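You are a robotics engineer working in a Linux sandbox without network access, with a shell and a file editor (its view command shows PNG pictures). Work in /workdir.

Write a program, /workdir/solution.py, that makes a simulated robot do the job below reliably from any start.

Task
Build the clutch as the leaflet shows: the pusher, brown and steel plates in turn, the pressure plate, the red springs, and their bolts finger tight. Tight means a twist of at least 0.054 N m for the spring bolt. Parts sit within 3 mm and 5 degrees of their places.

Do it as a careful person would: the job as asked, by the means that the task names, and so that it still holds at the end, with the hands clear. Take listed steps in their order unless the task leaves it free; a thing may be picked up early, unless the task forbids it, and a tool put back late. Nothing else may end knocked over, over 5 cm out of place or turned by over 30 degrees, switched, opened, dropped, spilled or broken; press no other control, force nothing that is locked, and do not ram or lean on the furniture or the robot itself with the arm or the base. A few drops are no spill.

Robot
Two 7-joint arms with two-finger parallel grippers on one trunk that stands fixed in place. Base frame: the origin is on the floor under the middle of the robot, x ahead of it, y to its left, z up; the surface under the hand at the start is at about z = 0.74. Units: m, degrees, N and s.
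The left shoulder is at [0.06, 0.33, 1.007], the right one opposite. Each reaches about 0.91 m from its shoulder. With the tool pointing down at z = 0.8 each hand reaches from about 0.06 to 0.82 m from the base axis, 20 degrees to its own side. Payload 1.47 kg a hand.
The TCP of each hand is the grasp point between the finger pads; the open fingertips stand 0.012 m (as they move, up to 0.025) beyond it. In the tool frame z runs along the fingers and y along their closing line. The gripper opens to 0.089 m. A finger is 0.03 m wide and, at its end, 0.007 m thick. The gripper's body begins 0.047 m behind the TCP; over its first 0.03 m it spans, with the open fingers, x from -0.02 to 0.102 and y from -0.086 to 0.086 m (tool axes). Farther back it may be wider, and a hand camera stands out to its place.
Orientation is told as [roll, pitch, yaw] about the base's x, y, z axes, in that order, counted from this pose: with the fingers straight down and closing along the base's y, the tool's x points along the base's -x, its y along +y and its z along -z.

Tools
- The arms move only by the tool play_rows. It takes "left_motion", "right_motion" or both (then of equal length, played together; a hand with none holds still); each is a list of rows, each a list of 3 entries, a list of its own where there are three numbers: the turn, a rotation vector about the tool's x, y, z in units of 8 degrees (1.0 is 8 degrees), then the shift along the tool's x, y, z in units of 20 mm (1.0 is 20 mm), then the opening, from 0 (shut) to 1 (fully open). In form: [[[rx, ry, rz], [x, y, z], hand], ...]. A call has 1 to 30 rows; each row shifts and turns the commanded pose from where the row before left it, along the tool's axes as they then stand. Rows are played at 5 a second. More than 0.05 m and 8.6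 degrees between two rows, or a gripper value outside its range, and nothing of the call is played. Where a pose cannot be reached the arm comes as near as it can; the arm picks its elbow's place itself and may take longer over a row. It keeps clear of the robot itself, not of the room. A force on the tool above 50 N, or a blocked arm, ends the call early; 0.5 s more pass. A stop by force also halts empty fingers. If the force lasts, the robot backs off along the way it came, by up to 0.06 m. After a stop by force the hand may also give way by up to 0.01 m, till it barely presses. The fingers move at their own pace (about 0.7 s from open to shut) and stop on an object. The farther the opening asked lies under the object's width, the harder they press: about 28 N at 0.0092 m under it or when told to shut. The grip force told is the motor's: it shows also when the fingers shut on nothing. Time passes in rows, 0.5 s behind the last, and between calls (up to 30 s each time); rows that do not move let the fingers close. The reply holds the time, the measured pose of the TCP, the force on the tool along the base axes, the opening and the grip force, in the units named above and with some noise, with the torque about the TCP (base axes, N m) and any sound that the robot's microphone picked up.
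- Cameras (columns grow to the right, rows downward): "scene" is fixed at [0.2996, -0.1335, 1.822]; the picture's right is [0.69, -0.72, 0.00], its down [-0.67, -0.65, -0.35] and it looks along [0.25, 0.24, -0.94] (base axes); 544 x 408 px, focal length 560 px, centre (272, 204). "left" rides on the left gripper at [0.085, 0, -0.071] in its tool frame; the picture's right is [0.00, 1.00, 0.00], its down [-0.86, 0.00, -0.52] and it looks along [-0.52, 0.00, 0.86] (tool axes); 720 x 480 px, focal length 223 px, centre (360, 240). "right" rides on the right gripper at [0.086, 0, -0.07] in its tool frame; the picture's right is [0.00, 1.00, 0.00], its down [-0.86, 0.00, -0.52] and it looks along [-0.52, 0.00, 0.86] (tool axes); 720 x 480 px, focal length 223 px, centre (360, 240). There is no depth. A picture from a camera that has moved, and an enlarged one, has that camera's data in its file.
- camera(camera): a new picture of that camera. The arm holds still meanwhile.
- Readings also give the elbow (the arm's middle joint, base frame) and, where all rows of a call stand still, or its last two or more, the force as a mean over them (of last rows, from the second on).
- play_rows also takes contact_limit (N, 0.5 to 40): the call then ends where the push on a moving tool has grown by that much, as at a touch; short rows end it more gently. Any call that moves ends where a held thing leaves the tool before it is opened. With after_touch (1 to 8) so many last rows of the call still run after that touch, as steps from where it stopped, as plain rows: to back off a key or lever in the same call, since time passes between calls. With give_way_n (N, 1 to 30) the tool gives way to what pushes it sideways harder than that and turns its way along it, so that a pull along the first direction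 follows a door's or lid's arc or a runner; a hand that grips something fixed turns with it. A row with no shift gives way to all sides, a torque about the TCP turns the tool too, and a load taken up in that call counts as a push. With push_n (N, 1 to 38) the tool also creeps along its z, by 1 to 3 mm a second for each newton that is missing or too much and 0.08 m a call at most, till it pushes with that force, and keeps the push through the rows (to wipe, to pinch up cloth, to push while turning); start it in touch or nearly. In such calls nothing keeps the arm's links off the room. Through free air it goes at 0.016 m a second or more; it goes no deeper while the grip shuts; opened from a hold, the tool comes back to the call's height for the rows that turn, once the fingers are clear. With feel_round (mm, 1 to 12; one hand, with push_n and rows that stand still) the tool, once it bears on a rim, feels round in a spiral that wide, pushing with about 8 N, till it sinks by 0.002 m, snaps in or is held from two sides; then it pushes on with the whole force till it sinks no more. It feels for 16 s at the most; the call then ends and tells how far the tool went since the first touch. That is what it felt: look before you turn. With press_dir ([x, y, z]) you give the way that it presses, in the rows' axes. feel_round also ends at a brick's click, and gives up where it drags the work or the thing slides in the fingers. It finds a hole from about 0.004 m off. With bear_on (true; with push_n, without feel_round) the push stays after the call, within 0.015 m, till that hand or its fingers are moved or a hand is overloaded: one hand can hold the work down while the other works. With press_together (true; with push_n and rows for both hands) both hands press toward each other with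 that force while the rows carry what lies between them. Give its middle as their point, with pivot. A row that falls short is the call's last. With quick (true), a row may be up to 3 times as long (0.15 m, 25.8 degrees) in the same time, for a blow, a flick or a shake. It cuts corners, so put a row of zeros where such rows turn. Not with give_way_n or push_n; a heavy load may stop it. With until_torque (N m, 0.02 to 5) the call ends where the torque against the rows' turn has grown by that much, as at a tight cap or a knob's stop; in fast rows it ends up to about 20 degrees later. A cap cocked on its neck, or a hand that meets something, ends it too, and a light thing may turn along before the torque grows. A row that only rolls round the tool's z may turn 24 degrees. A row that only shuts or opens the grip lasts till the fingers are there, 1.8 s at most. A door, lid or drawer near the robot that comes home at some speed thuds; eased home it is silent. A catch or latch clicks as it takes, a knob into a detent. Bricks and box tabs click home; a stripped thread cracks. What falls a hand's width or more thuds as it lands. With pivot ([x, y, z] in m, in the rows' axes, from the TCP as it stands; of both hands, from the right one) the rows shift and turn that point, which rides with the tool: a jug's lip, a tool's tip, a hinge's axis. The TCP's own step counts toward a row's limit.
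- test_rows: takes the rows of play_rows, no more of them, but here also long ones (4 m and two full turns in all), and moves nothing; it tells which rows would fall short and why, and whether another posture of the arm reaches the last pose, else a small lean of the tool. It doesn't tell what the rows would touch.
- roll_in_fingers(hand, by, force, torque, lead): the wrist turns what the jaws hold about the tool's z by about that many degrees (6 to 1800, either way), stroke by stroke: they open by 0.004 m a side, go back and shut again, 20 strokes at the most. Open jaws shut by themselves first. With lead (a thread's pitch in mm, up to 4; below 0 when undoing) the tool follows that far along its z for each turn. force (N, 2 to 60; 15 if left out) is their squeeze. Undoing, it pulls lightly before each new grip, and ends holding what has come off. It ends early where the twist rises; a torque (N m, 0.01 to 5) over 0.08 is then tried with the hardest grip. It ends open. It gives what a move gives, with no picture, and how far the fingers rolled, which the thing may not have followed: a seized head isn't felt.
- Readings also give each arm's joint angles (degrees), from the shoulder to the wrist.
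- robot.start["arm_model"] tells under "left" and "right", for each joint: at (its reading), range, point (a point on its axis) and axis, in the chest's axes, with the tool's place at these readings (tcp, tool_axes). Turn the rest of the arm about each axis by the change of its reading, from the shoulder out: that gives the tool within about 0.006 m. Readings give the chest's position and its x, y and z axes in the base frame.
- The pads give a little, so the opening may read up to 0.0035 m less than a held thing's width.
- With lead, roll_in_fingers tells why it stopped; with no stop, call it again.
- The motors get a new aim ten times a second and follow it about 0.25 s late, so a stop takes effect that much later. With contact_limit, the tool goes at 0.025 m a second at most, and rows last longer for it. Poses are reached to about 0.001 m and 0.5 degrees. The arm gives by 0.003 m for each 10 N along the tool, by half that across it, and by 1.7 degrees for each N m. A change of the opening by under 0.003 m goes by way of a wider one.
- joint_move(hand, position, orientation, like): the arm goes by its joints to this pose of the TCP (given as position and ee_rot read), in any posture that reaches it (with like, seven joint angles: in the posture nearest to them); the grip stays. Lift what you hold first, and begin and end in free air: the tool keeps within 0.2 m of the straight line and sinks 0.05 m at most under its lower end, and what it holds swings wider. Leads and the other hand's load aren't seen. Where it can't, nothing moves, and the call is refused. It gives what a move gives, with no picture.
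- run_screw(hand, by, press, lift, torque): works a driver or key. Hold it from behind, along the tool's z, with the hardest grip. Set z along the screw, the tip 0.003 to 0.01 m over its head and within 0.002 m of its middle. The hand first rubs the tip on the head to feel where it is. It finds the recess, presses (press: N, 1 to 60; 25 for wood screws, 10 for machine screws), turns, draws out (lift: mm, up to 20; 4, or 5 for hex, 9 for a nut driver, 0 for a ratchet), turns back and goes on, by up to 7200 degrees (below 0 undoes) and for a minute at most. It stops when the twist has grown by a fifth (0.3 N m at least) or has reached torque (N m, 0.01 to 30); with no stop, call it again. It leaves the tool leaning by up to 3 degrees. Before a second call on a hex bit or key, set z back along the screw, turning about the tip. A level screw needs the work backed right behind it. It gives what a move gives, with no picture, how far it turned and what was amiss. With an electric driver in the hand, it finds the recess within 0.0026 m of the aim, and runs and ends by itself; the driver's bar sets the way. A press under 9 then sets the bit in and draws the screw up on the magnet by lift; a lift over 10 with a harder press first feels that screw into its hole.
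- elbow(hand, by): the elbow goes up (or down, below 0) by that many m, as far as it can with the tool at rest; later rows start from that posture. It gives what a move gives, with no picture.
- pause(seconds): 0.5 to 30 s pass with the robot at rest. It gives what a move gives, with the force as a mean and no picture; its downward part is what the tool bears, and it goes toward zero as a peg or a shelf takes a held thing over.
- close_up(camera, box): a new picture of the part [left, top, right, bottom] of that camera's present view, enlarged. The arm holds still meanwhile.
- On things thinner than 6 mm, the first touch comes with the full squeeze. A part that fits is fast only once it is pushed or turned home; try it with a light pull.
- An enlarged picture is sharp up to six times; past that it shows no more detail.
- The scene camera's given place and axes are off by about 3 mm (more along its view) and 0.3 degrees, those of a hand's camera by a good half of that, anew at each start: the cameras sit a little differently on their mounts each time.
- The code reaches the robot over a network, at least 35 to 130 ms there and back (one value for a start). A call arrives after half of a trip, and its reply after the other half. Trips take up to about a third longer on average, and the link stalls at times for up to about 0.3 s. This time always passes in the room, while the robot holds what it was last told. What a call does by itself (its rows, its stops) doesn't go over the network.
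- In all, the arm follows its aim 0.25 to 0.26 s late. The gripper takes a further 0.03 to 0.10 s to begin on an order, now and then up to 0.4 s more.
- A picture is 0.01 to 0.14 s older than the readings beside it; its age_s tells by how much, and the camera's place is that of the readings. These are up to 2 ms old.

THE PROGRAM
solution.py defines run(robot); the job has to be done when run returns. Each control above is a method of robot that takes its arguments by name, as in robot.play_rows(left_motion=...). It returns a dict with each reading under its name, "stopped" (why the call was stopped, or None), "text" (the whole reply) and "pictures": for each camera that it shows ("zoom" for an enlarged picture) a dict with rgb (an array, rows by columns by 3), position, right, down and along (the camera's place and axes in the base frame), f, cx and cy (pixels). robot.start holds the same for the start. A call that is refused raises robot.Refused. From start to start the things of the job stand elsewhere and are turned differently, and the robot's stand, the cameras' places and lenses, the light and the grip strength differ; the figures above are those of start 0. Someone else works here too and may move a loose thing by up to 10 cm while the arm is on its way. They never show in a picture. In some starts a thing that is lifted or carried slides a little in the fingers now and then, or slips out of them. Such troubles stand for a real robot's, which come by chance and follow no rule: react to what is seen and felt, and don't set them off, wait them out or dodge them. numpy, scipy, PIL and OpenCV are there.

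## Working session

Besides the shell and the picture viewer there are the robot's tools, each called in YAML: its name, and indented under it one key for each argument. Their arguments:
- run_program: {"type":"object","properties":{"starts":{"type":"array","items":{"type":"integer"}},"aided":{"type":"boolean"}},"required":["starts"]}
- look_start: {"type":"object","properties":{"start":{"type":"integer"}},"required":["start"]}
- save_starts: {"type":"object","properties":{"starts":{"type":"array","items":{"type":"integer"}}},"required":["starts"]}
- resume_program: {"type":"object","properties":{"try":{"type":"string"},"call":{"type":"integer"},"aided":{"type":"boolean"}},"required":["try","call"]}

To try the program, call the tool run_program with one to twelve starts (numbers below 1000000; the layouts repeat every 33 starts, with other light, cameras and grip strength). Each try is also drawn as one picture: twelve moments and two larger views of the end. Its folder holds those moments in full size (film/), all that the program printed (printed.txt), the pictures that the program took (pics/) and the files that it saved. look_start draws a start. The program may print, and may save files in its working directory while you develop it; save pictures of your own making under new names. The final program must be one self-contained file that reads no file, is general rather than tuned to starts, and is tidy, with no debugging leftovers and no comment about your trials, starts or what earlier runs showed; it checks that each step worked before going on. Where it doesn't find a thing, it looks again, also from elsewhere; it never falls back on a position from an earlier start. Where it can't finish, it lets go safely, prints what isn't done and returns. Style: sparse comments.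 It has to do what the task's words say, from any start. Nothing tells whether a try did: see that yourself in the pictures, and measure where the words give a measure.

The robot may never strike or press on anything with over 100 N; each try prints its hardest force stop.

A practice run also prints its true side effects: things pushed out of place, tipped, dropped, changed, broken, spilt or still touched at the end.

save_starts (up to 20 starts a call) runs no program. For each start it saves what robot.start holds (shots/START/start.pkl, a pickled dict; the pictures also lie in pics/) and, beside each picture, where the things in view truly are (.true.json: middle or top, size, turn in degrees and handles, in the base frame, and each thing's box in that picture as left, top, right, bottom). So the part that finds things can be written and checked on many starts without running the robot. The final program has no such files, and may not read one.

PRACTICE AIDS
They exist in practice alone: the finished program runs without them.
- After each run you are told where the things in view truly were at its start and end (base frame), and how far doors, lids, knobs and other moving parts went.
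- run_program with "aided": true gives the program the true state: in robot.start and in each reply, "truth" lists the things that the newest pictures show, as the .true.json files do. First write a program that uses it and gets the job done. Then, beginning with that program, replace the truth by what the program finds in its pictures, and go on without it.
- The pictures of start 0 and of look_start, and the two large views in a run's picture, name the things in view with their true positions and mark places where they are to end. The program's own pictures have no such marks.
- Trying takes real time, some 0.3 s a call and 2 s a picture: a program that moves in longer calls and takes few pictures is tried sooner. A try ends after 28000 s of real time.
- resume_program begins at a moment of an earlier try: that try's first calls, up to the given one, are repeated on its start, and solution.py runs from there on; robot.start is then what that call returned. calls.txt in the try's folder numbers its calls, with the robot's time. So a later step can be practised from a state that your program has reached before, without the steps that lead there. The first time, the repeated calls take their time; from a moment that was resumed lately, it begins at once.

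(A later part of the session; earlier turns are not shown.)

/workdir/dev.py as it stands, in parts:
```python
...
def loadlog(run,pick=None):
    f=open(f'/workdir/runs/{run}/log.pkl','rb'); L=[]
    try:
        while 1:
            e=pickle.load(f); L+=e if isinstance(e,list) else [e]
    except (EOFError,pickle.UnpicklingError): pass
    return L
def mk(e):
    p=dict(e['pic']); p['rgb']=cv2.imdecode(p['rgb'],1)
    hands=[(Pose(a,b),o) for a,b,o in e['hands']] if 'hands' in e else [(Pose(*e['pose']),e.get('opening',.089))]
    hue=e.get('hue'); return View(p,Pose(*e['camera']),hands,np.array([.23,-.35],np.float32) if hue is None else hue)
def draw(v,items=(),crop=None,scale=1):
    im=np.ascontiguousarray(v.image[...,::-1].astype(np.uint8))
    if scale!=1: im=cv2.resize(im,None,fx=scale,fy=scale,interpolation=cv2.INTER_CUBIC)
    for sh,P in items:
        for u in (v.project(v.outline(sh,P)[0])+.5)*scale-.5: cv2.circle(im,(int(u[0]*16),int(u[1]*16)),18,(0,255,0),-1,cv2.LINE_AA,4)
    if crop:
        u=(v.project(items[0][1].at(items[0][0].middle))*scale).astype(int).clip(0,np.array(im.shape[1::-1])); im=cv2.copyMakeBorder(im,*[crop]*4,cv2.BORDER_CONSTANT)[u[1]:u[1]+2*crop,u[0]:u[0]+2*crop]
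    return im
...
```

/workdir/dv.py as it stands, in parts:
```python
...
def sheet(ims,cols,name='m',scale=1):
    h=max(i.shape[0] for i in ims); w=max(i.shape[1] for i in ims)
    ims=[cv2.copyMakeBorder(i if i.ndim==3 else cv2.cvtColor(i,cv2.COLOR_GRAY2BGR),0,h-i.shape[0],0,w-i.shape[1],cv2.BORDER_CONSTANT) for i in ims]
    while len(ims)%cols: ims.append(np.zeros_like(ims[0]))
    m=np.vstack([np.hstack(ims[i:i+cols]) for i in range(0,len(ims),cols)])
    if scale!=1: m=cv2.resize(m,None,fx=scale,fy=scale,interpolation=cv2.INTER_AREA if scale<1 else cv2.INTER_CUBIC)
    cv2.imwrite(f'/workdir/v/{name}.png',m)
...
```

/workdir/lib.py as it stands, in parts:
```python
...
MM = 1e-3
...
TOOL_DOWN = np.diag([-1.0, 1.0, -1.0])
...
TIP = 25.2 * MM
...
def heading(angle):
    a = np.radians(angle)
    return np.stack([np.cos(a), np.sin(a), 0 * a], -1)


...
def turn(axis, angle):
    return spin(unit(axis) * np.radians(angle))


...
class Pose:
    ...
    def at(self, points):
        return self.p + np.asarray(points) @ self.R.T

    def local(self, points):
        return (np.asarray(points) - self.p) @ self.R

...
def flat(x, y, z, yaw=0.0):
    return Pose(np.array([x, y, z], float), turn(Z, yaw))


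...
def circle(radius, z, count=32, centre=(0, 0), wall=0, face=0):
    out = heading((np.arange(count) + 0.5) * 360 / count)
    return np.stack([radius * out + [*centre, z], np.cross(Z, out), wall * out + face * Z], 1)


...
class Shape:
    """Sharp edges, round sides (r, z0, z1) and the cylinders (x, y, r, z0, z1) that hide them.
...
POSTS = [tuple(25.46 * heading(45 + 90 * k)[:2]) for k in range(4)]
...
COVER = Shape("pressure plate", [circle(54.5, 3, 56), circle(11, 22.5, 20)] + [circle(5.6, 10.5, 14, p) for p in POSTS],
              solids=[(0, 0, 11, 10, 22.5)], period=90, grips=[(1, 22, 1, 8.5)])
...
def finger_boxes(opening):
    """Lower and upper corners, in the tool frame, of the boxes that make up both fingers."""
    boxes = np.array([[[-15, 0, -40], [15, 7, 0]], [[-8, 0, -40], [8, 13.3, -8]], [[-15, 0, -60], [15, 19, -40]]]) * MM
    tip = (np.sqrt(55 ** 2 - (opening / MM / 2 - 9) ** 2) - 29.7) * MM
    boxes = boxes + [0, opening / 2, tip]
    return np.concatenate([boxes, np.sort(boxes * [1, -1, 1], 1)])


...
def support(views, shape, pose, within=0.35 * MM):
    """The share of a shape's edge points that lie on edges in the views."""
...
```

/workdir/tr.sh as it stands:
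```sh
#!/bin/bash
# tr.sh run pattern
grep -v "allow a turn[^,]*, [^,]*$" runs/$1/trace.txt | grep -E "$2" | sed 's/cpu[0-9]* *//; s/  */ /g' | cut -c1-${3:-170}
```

```bash
cd /workdir; cat > a2.py <<'E'
from lib import *
def pts(op):
    cl=[]
    for lo,hi in finger_boxes(op*MM):
        t=[np.linspace(a,b,int((b-a)/1e-3)+2) for a,b in zip(lo,hi)]
        p=np.stack(np.meshgrid(*t),-1).reshape(-1,3); cl.append(p[((p==lo)|(p==hi)).sum(1)>=1])
    return np.concatenate(cl)
P={o:pts(o) for o in (17,20)}
for pitch in (0,10,20,30,40,50):
  row=''
  for s in (0,4,6,8,10,12):
    R=TOOL_DOWN@turn(Y,pitch)
    # axis crosses the fingertip edge s from its middle toward the higher corner, 8 mm under the head's top
    c=[np.array([x*MM,0,TIP]) for x in(-s,s)]; c=max(c,key=lambda q:(R@q)[2])
    T=Pose(np.array([0,0,(57-4+21-8)*MM])-R@c,R)
    x,_,z=T.local(np.c_[np.zeros((17,2)),(57-4+np.linspace(12,20,17))*MM]).T/MM; ins=np.minimum(15-abs(x),TIP/MM-z)
    best=(-9,)
    for yaw in range(0,90,1):
        cl=[]
        for o in (17,20):
            q=T.at(P[o])/MM; q=q[q[:,2]<96.5]
            d=min(np.hypot(*(q[:,:2]-25.46*heading(45+yaw+90*k)[:2]).T).min()-5 for k in range(4))
            low=q[q[:,2]<67]
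            if len(low): d=min(d,35.85-np.hypot(*low[:,:2].T).max())
            cl.append(d)
        best=max(best,(round(cl[0],1),round(cl[1],1),yaw))
    row+=f" s{s}:{best[0]:.1f}/{best[1]:.1f}@{best[2]} m{ins.max():.1f} |"
  print(pitch,row)
E
python3 a2.py
```

```text
0  s0:0.9/-0.6@78 m7.0 | s4:-1.3/-2.8@46 m7.0 | s6:-1.3/-2.8@46 m7.0 | s8:-1.3/-2.8@46 m7.0 | s10:-0.8/-2.1@45 m5.0 | s12:0.4/-0.5@45 m3.0 |
10  s0:-1.3/-2.8@46 m6.9 | s4:-1.3/-2.8@46 m6.9 | s6:-1.3/-2.8@46 m6.9 | s8:-1.1/-2.4@45 m5.9 | s10:-0.0/-1.0@45 m4.2 | s12:1.5/0.7@45 m2.5 |
20  s0:-1.3/-2.8@46 m6.6 | s4:-1.3/-2.8@46 m6.6 | s6:-1.2/-2.7@45 m6.6 | s8:-0.5/-1.5@45 m5.1 | s10:0.9/0.1@45 m3.6 | s12:2.4/1.8@45 m2.1 |
30  s0:-1.3/-2.8@46 m6.1 | s4:-1.3/-2.8@46 m6.1 | s6:-0.7/-1.9@45 m5.6 | s8:0.4/-0.5@45 m4.3 | s10:1.8/1.1@45 m3.0 | s12:0.6/-0.1@51 m1.8 |
40  s0:-1.3/-2.8@46 m5.4 | s4:-0.8/-2.0@45 m5.4 | s6:0.1/-0.8@45 m4.8 | s8:1.3/0.5@45 m3.8 | s10:-0.5/-1.2@52 m2.7 | s12:-3.0/-3.7@59 m1.5 |Traceback (most recent call last):
  File "/workdir/a2.py", line 27, in <module>
    row+=f" s{s}:{best[0]:.1f}/{best[1]:.1f}@{best[2]} m{ins.max():.1f} |"
                                ~~~~^^^
IndexError: tuple index out of range
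```

```bash
cd /workdir; ./tr.sh 029_start200 '.' 170 | sed -n '/===== steel/,/===== spring/p' | grep -E '=====|take|measure_load .*->|stop|!|release|plan_grasp|recognise' | grep -v 'insert_plate' | cut -c1-150 | head -70; for s in 199 204 212 219; do ./tr.sh 029_start$s 'measure_load .*->' 170 | awk '{printf "%s ", $NF}'; echo; done
```

```text
 452.7 c281 ===== steel plate 3 rss169
 466.2 c289 recognise_plate (v65, v66, v67) steel plate [ 0.524 -0.076 0.763] [0. 0. 1.] -> (0.7058, steel plate, [523.1 -75.1 759.4] y7.0 t0.5) 
 477.4 c292 plan_grasp ['steel plate']@[523. -75. 761.] -> (left, G(end1 [570.7 -71.6 775.3] y-86.0 t179.5 c0.0)) 
 489.8 c302 take left steel plate [523.1 -75.1 759.4] y7.0 t0.5 0.0134 1 -> None w11.9
 491.8 c305 measure_load left (v69) -> None [-0.9 48. 29.6] y-91.5 t173.6 sup 0.90
 496.0 c306 stop left stopped in row 1 (left hand): the held thing left the tool; the commanded pose is now the measured one [-0.2, 0.7, 0.2]
 496.0 c306 ! put_down the steel plate left the left hand
 563.6 c333 recognise_plate (v77, v78, v79) steel plate [ 0.52 -0.078 0.763] [0. 0. 1.] -> (0.7384, steel plate, [519.9 -77.7 759.6] y10.1 t0.2) 
 575.2 c336 plan_grasp ['steel plate']@[520. -78. 762.] -> (left, G(end1 [567.2 -71.7 775.5] y-82.9 t179.8 c0.0)) 
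 587.0 c345 take left steel plate [519.9 -77.7 759.6] y10.1 t0.2 0.0134 1 -> None w12.1
 588.9 c348 measure_load left (v81) -> None [-0.2 48.4 15.4] y-92.6 t179.5 sup 0.88
 594.5 c350 measure_load left (v82) -> None [-0.3 48.2 15.4] y-92.6 t179.5 sup 0.85
 603.8 c361 release left 0.004 -> None tool [481.6 162.4 836.3] y4.0 t179.7 w17.3
 609.8 c366 ===== brown plate 3 rss171
 617.9 c372 recognise_plate (v85, v86, v87) brown plate [0.406 0.376 0.763] [0. 0. 1.] -> (0.5395, brown plate, [407. 376. 760.] y26.2 t0.6) 
 617.9 c373 plan_grasp ['brown plate']@[407. 376. 763.] -> (left, G(end1 [454.1 355.9 775.2] y66.7 t179.4 c0.0)) 
 635.0 c382 take left brown plate [407. 376. 760.] y26.2 t0.6 0.0183 1 -> None w17.8
 637.0 c385 measure_load left (v89) -> None [ 1.8 -51.5 15.6] y41.3 t179.4 sup 0.65
 643.0 c387 measure_load left (v90) -> None [ 1.6 -51.4 15.6] y41.4 t179.6 sup 0.66
 653.1 c399 release left 0.004 -> None tool [485.8 62.1 836.1] y3.0 t179.4 w22.3
 659.0 c404 ===== steel plate 2 rss171
 672.9 c412 recognise_plate (v93, v94, v95) steel plate [ 0.662 -0.076 0.763] [0. 0. 1.] -> (0.8692, steel plate, [662.9 -75.2 759.9] y12.1 t0.1) 
 672.9 c413 plan_grasp ['steel plate']@[663. -75. 762.] -> (right, G(end1 [615.1 -76.5 775.6] y91.6 t179.9 c0.4)) 
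 692.5 c423 take right steel plate [662.9 -75.2 759.9] y12.1 t0.1 0.0134 1 -> None w12.8
 694.5 c426 measure_load right (v97) -> None [ 2.8 46.6 15.6] y80.6 t179.8 sup 0.66
 696.7 c427 stop right stopped in row 8 (right hand): the held thing left the tool; the commanded pose is now the measured one [-0.3, -0.3, -0.5]
 762.5 c455 recognise_plate (v105, v106, v107) steel plate [ 0.656 -0.072 0.763] [0. 0. 1.] -> (0.8311, steel plate, [655.8 -71.9 759.9] y9.7 t0.1) 
 762.5 c456 plan_grasp ['steel plate']@[656. -72. 762.] -> (right, G(end1 [608.1 -75. 775.5] y93.7 t179.9 c0.0)) 
 779.5 c465 take right steel plate [655.8 -71.9 759.9] y9.7 t0.1 0.0134 1 -> None w12.8
 781.4 c468 measure_load right (v109) -> None [ 3.8 47.3 15.4] y80.0 t179.5 sup 0.82
 787.0 c470 measure_load right (v110) -> None [ 3.8 47.2 15.3] y80.0 t179.5 sup 0.80
 796.3 c481 release right 0.004 -> None tool [437.8 112.7 836.1] y86.6 t179.3 w17.5
 802.5 c486 ===== brown plate 2 rss171
 816.7 c494 recognise_plate (v113, v114, v115) brown plate [0.596 0.436 0.763] [0. 0. 1.] -> (0.4643, brown plate, [595.7 435.1 759.7] y3.3 t0.3) 
 816.7 c495 plan_grasp ['brown plate']@[596. 435. 763.] -> (left, G(end1 [639.4 408.6 775.2] y58.8 t179.7 c0.4)) 
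 834.6 c505 take left brown plate [595.7 435.1 759.7] y3.3 t0.3 0.0183 1 -> None w17.8
 836.5 c508 measure_load left (v117) -> None [ 0.9 -51.3 15. ] y55.4 t179.8 sup 0.70
 843.3 c510 measure_load left (v118) -> None [ 1. -51. 14.7] y55.5 t179.8 sup 0.55
 854.7 c524 release left 0.004 -> None tool [436. 100.8 835.9] y-72.6 t179.8 w22.2
 861.9 c530 ===== steel plate 1 rss171
 874.9 c538 recognise_plate (v121, v122, v123) steel plate [ 0.524 -0.216 0.763] [0. 0. 1.] -> (0.7989, steel plate, [ 523.1 -215.1 759.5] y26.1 t0.1)
 874.9 c539 plan_grasp ['steel plate']@[ 523. -215. 762.] -> (right, G(end1 [ 570.8 -218.3 775.2] y86.1 t179.9 c0.0)) 
 894.4 c549 take right steel plate [ 523.1 -215.1 759.5] y26.1 t0.1 0.0134 1 -> None w11.8
 896.3 c552 measure_load right (v125) -> None [ 0.2 -48.3 15.2] y60.0 t179.9 sup 0.84
 898.7 c553 stop right stopped in row 9 (right hand): the held thing left the tool; the commanded pose is now the measured one [0.2, 0.7, -0.2]
 966.9 c581 recognise_plate (v133, v134, v135) steel plate [ 0.548 -0.264 0.753] [0. 0. 1.] -> (0.6916, steel plate, [ 547.1 -262.5 755.2] y17.5 t16.8
 966.9 c582 plan_grasp ['steel plate']@[ 547. -263. 757.] -> (right, G(end1 [ 550.5 -222.4 787.4] y-4.1 t163.2 c1.3)) 
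 983.7 c591 take right steel plate [ 547.1 -262.5 755.2] y17.5 t16.8 0.0134 1 -> None w12.7
 985.6 c594 measure_load right (v137) -> None [-3.5 46.9 19.3] y-19.1 t179.4 sup 0.85
 992.2 c596 measure_load right (v138) -> None [-3.5 47. 19.3] y-19.0 t179.2 sup 0.84
 1000.7 c606 release right 0.004 -> None tool [474. 160.3 835.6] y18.0 t179.4 w17.7
 1006.5 c611 ===== brown plate 1 rss171
 1020.4 c619 recognise_plate (v141, v142, v143) brown plate [0.472 0.5 0.763] [0. 0. 1.] -> (0.4737, brown plate, [471.9 500. 760.1] y17.3 t0.2) 
 1020.4 c620 plan_grasp ['brown plate']@[472. 500. 763.] -> (left, G(end1 [427.4 525. 775.9] y60.8 t179.8 c0.0)) 
 1039.3 c630 take left brown plate [471.9 500. 760.1] y17.3 t0.2 0.0183 1 -> None w17.4
 1041.3 c633 measure_load left (v145) -> None [ 0.4 51.4 15.4] y43.9 t179.5 sup 0.63
 1047.9 c635 measure_load left (v146) -> None [ 0.1 51.7 15.7] y44.2 t179.6 sup 0.60
 1057.2 c646 release left 0.004 -> None tool [479.6 165.2 836.2] y5.9 t179.7 w22.1
 1063.9 c652 ===== pressure plate 1 rss171
 1077.7 c660 recognise_plate (v149, v150, v151) pressure plate [ 0.664 -0.216 0.763] [0. 0. 1.] -> (0.6446, pressure plate, [ 663. -215.3 759.6] y10.0
 1077.7 c661 plan_grasp ['pressure plate']@[ 663. -215. 772.] -> (right, G(end1 [ 662.8 -215.3 798.8] y55.0 t179.7 c0.0)) 
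 1092.5 c670 take right pressure plate [ 663. -215.3 759.6] y10.0 t0.3 0.022 1 -> None w22.5
 1094.5 c673 measure_load right (v153) -> None [ 0.4 -0. 38.2] y44.4 t178.3 sup 0.60
 1100.6 c675 measure_load right (v154) -> None [ 0.4 -0. 38.3] y44.3 t178.2 sup 0.66
 1109.9 c686 release right 0.004 -> None tool [483.5 112.9 855.2] y51.0 t178.4 w25.8
 1169.9 c711 ===== spring 4 rss171
0.80 0.85 0.92 0.60 0.65 0.84 0.87 0.71 0.62 0.83 0.82 0.65 0.66 0.85 0.90 0.72 0.60 0.62 0.65 
0.75 0.85 0.70 0.55 0.54 0.79 0.78 0.67 0.72 0.85 0.85 0.57 0.70 0.84 0.86 0.70 0.54 0.51 0.63 
0.77 0.76 0.79 0.52 0.58 0.76 0.81 0.51 0.57 0.80 0.81 0.53 0.57 0.79 0.82 0.56 0.55 0.54 0.63 
0.53 0.81 0.82 0.80 0.82 0.86 0.83 0.80 0.79 0.76 0.77 0.66 0.57 0.60 0.83 0.83 0.60 0.57 0.82 0.85 0.54 0.61 0.82 0.86 0.58 0.62 0.62 0.66 
```

```bash
cd /workdir; for s in 199 200 202 212 219; do echo == $s; ./tr.sh 029_start$s '.' 150 | sed -n '/===== pusher/,/===== brown/p' | grep -E 'measure_load .*->|short|release|confirm' | tail -4; done; grep -n -i -B2 -A8 "pusher" src_v1/*job*.py | grep -n -i "post\|#\|\"\"\"" | head -20; ./tr.sh 029_start200 '.' 150 | sed -n '/===== spring/,/===== bolt/p' | grep -E '=====|measure_load .*->|short|release|share|take'
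```

```text
== 199
 303.9 c139 release right 0.007 -> None tool [ 459.6 -120.1 989.7] y0.0 t89.8 w14.0
 325.1 c150 measure_load left (v44, v45) -> None [-0.8 -0.1 41.2] y-180.0 t179.6 sup 0.92
 325.1 c151 sup confirm_basket (v46) basket [516.9 53.6 740. ] y97.9 t0.0 0.56
 343.8 c172 release left 0.0025 -> None tool [516.9 52.4 839.4] y-70.5 t179.6 w18.3
== 200
 371.6 c216 measure_load right (v53, v54) -> None [-0.3 0.1 40. ] y180.0 t179.3 sup 0.88
 371.6 c217 sup confirm_basket (v55) basket [485.1 113.9 740. ] y96.4 t0.0 0.68
 383.8 c231 short right 2.2 [485.6 114.3 840.2] y18.5 t179.3
 387.0 c235 release right 0.0025 -> None tool [485.3 113.2 841.4] y18.2 t179.0 w18.1
== 202
 222.7 c98 measure_load left (v34, v35) -> None [-0. -0.1 39.2] y-180.0 t179.8 sup 0.80
 222.7 c99 sup confirm_basket (v36) basket [527.8 60. 740. ] y90.1 t0.0 0.65
 237.8 c115 release left 0.0025 -> None tool [528.8 59.4 837.3] y12.1 t180.0 w17.7
== 212
 309.6 c155 short left 3.3 [528.1 59.5 841.1] y11.8 t179.6
 315.1 c162 measure_load left (v49, v50) -> None [-0.5 0.2 40.3] y-180.0 t179.6 sup 0.79
 315.1 c163 sup confirm_basket (v51) basket [527.4 60.1 740. ] y90.1 t0.0 0.68
 331.5 c182 release left 0.0025 -> None tool [528.6 59.7 838.9] y12.2 t179.5 w18.0
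== 219
 828.1 c480 measure_load left (v104, v105) -> None [-0.2 -0. 39.9] y-180.0 t178.8 sup 0.66
 828.1 c481 sup confirm_basket (v106) basket [520.1 -67.6 740. ] y-0.2 t0.0 0.71
 843.9 c499 short left 2.4 [519.7 -67.9 840.3] y-78.5 t178.8
 847.2 c503 release left 0.0025 -> None tool [519.4 -68.1 840.6] y-78.8 t178.6 w18.0
2:285-        """The tool pose, with its effort, that has a held small part upright at a place."""
8:291-        arm = shop.fetch(shape, lambda arm, held, _: self.plate_tool(arm, shape, held, POST_TOP)[0])
11:294-            hover = self.plate_tool(arm, shape, arm.load.pose, POST_TOP + 16)[1]
29:384-    def spring_is_seated(self, arm, post):
31:386-        return view.share("red", self.seat(SPRING_SEAT + 26, post) + circle(7.1, 0, 36)[:, 0] * MM) > 0.4
33:388-    def bolt_height(self, arm, post, R):
34:389-        """How far the bolt in a post stands over its seat, in mm; None if there is none."""
58:455-        steps += [(f"spring {post + 1}", partial(self.spring, post)) for post in range(4)]
59:456-        return steps + [(f"bolt {k + 1}", partial(self.bolt, post)) for k, post in enumerate((0, 2, 1, 3))]
62:459-        """Does a step, looking over the table afresh after each mishap."""
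 1169.9 c711 ===== spring 4 rss171
 1198.3 c728 take left spring [598.2 140.2 773.9] y0.0 t180.0 0.017 -1 -> None w16.2
 1210.4 c736 measure_load left (v168, v169) -> None [ 9.4 -0. 39.8] y-180.0 t179.6 sup 0.73
 1221.1 c749 release left 0.006 -> None tool [456.4 134.4 864.6] y-29.7 t179.6 w23.3
 1230.4 c755 share v171 red M -> 1 
 1230.4 c755 ===== spring 3 rss171
 1259.4 c771 take left spring [632.5 129.7 773.6] y-0.0 t180.0 0.017 -1 -> None w17.4
 1272.5 c779 measure_load left (v176, v177) -> None [-6.8 0.2 39.2] y180.0 t168.1 sup 0.74
 1280.8 c789 release left 0.006 -> None tool [467.9 95.4 865.1] y-29.8 t168.1 w22.9
 1290.2 c795 share v179 red M -> 0.9375 
 1290.2 c795 ===== spring 2 rss171
 1314.4 c811 take left spring [730. 246.2 766. ] y0.0 t180.0 0.017 -1 -> None w16.1
 1327.6 c819 measure_load left (v184, v185) -> None [-1.5 0.2 41.2] y180.0 t168.2 sup 0.71
 1334.5 c827 release left 0.006 -> None tool [498.5 102. 865.5] y-30.0 t168.2 w23.3
 1344.7 c834 share v187 red M -> 1 
 1344.7 c834 ===== spring 1 rss171
 1371.2 c852 take left spring [752.1 24.4 766.3] y0.0 t180.0 0.017 -1 -> None w16.0
 1384.0 c860 measure_load left (v192, v193) -> None [-10. 0.1 42.2] y180.0 t159.0 sup 0.86
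 1397.0 c876 release left 0.006 -> None tool [495.2 137.5 867.3] y-29.7 t158.9 w23.1
 1406.4 c882 share v195 red M -> 1 
 1406.4 c882 ===== bolt 4 rss171
```

```bash
cd /workdir; cat > a1.py <<'E'
from dev import *
ims=[]
L=loadlog('029_start204')
for n in (45,46,47,48):
    v=mk(L[n]); ims.append(draw(v))
sheet(ims,2)
E
python3 a1.py
```

```text
(no output)
```

View /workdir/v/m.png

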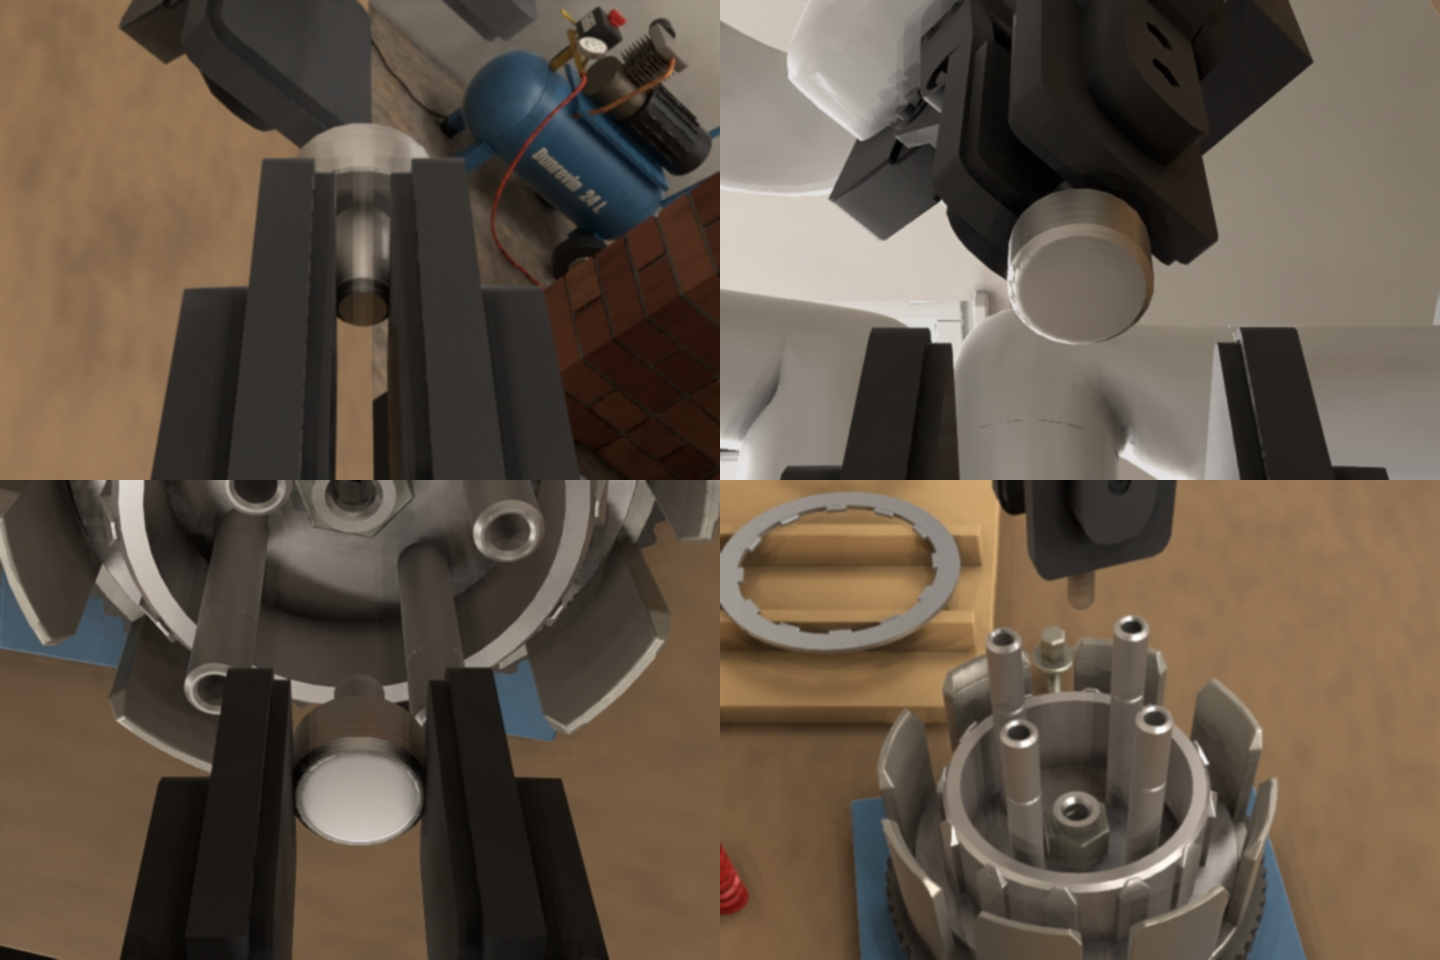

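```bash
cd /workdir; cat > a1.py <<'E'
from dev import *
L=loadlog('029_start200')
V=[mk(L[n]) for n in (149,150,151)]
P=flat(.663,-.2153,.760,10)
res=[]
for r in np.arange(46,55.6,.25):
    for z in np.arange(0,12.1,.5):
        res.append((support(V,Shape('c',[circle(r,z,72)],solids=[(0,0,11,10,22.5)]),P,.25*MM),r,z))
res.sort(reverse=True); out=[]
for s,r,z in res:
    if all(abs(r-a)>.8 or abs(z-b)>1.6 for _,a,b in out): out.append((round(s,2),r,z))
print(out[:7])
res=[(support(V,Shape('c',[circle(r,z,36)]),P,.25*MM),r,z) for r in np.arange(9,12,.25) for z in np.arange(20,25,.5)]; print(sorted(res)[-3:])
res=[(support(V,Shape('c',[circle(r,z,14,p) for p in POSTS],solids=[(0,0,11,10,22.5)]),P,.25*MM),r,z) for r in np.arange(5,7,.2) for z in np.arange(8,12,.5)]; print(sorted(res)[-3:])
sheet([draw(V[0],[(COVER,P)]),draw(V[1])],2)
E
python3 a1.py
```

```text
[(0.71, np.float64(47.5), np.float64(10.0)), (0.71, np.float64(54.5), np.float64(3.5)), (0.67, np.float64(52.5), np.float64(6.0)), (0.63, np.float64(49.0), np.float64(8.0)), (0.5, np.float64(54.5), np.float64(1.5)), (0.46, np.float64(49.0), np.float64(10.0)), (0.42, np.float64(51.75), np.float64(2.5))]
[(0.5753581632085432, np.float64(11.25), np.float64(21.5)), (0.5759669010721857, np.float64(11.5), np.float64(21.5)), (0.6180348070978096, np.float64(11.25), np.float64(21.0))]
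[(0.6933181861931261, np.float64(5.800000000000001), np.float64(10.5)), (0.7889254348002617, np.float64(5.800000000000001), np.float64(9.5)), (0.8697107075792668, np.float64(5.800000000000001), np.float64(10.0))]
```

View /workdir/v/m.png

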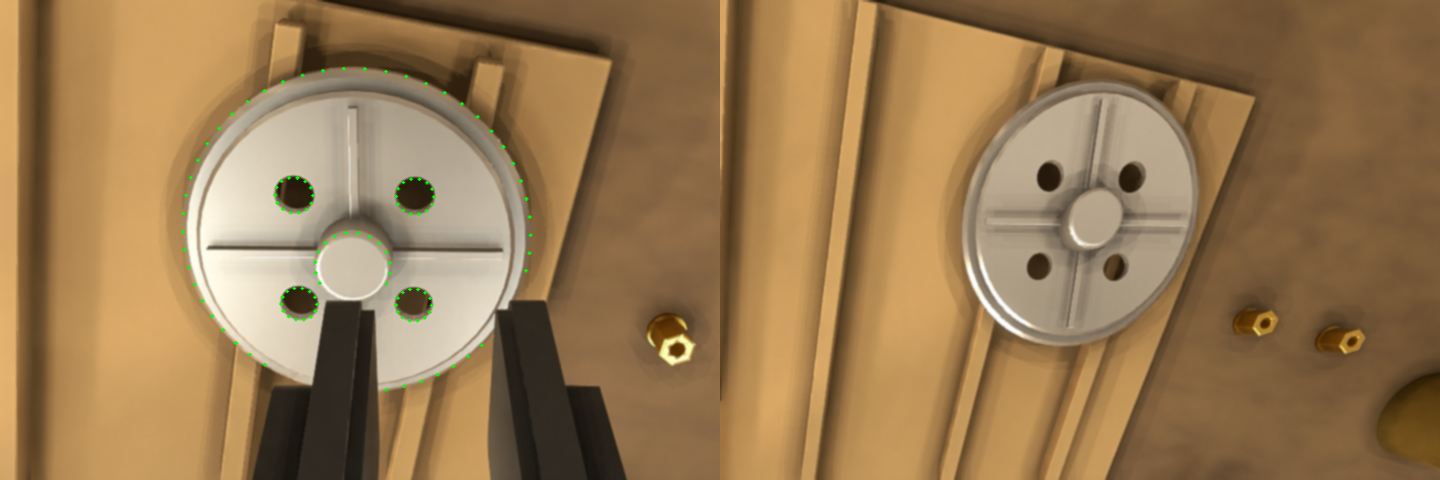

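```bash
cd /workdir; grep -h "recognise_fallen" runs/029_*/trace.txt | sed 's/.*) \([a-z ]*\) \[.*\] y.* t0.0 /\1 /' | cut -c1-120 | sort | awk 'NR%2' | head -30; ./tr.sh 029_start200 '.' 170 | sed -n '/===== bolt/,$p' | grep -E 'sup.*bolt|bolt_height' | head -5; cat runs/029_start200/printed.txt | head -20
```

```text
pressure plate 61.5 -> (0.2047, pressure plate, [556.6 148.1 772.4] y4.4 t55.3) 
pressure plate 61.5 -> (0.2184, pressure plate, [537.3 148.1 745.6] y60.3 t66.7) 
pressure plate 61.5 -> (0.2269, pressure plate, [562.8 149.1 770.8] y78.9 t56.3) 
pressure plate 61.5 -> (0.2354, pressure plate, [ 527.5 -111.3  814.9] y5.3 t60.3) 
pressure plate 61.5 -> (0.2444, pressure plate, [ 484.3 -108.8  769.7] y92.1 t67.4) 
pressure plate 61.5 -> (0.261, pressure plate, [459.1 -63.  781.7] y1.8 t59.2) 
pressure plate 61.5 -> (0.2785, pressure plate, [515.7 121.  767.4] y8.1 t66.5) 
pressure plate 61.5 -> (0.302, pressure plate, [516.   52.6 805. ] y5.2 t3.0) 
pressure plate 61.5 -> (0.3054, pressure plate, [517.4  52.3 807.8] y7.6 t15.0) 
pressure plate 61.5 -> (0.3112, pressure plate, [517.5  52.5 807.9] y7.4 t14.8) 
pressure plate 61.5 -> (0.3433, pressure plate, [516.7  52.1 803.2] y8.5 t1.8) 
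pressure plate 61.5 -> (0.4102, pressure plate, [415.4  10.  799.4] y9.3 t5.2) 
steel plate 46.5 -> (0.6426, steel plate, [527.   60.9 807.3] y0.3 t1.4) 
steel plate 46.5 -> (0.7438, steel plate, [526.9  60.6 807.4] y0.4 t3.4) 
steel plate 46.5 -> (0.8035, steel plate, [526.8  60.4 807.4] y0.2 t2.7) 
 1441.5 c895 sup pick_up (v200) bolt [596.8 39.6 755.4] y-148.3 t118.2 0.78
 1560.6 c1017 bolt_height left 0 M -> 0.713 
 1569.5 c1024 bolt_height left 0 M -> -0.03876 
 1579.9 c1033 bolt_height left 0 M -> 0.7045 
 1591.7 c1044 bolt_height left 0 M -> 1.188 
Trouble with the steel plate: the steel plate has turned in the fingers
While clearing the left hand: the steel plate left the left hand
Trouble with the steel plate: the steel plate left the right hand
Trouble with the steel plate: the steel plate left the right hand
Trouble with the pressure plate: the pressure plate does not lie flat in the basket
Trouble with the bolt: the bolt does not get tight
Trouble with the bolt: the bolt does not get tight
Trouble with the bolt: the bolt does not get tight
Trouble with the bolt: the bolt does not get tight
Trouble with the bolt: the bolt does not get tight
Trouble with the bolt: the bolt does not get tight
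Trouble with the bolt: the bolt does not get tight
Not done: bolt, bolt, bolt, bolt
```

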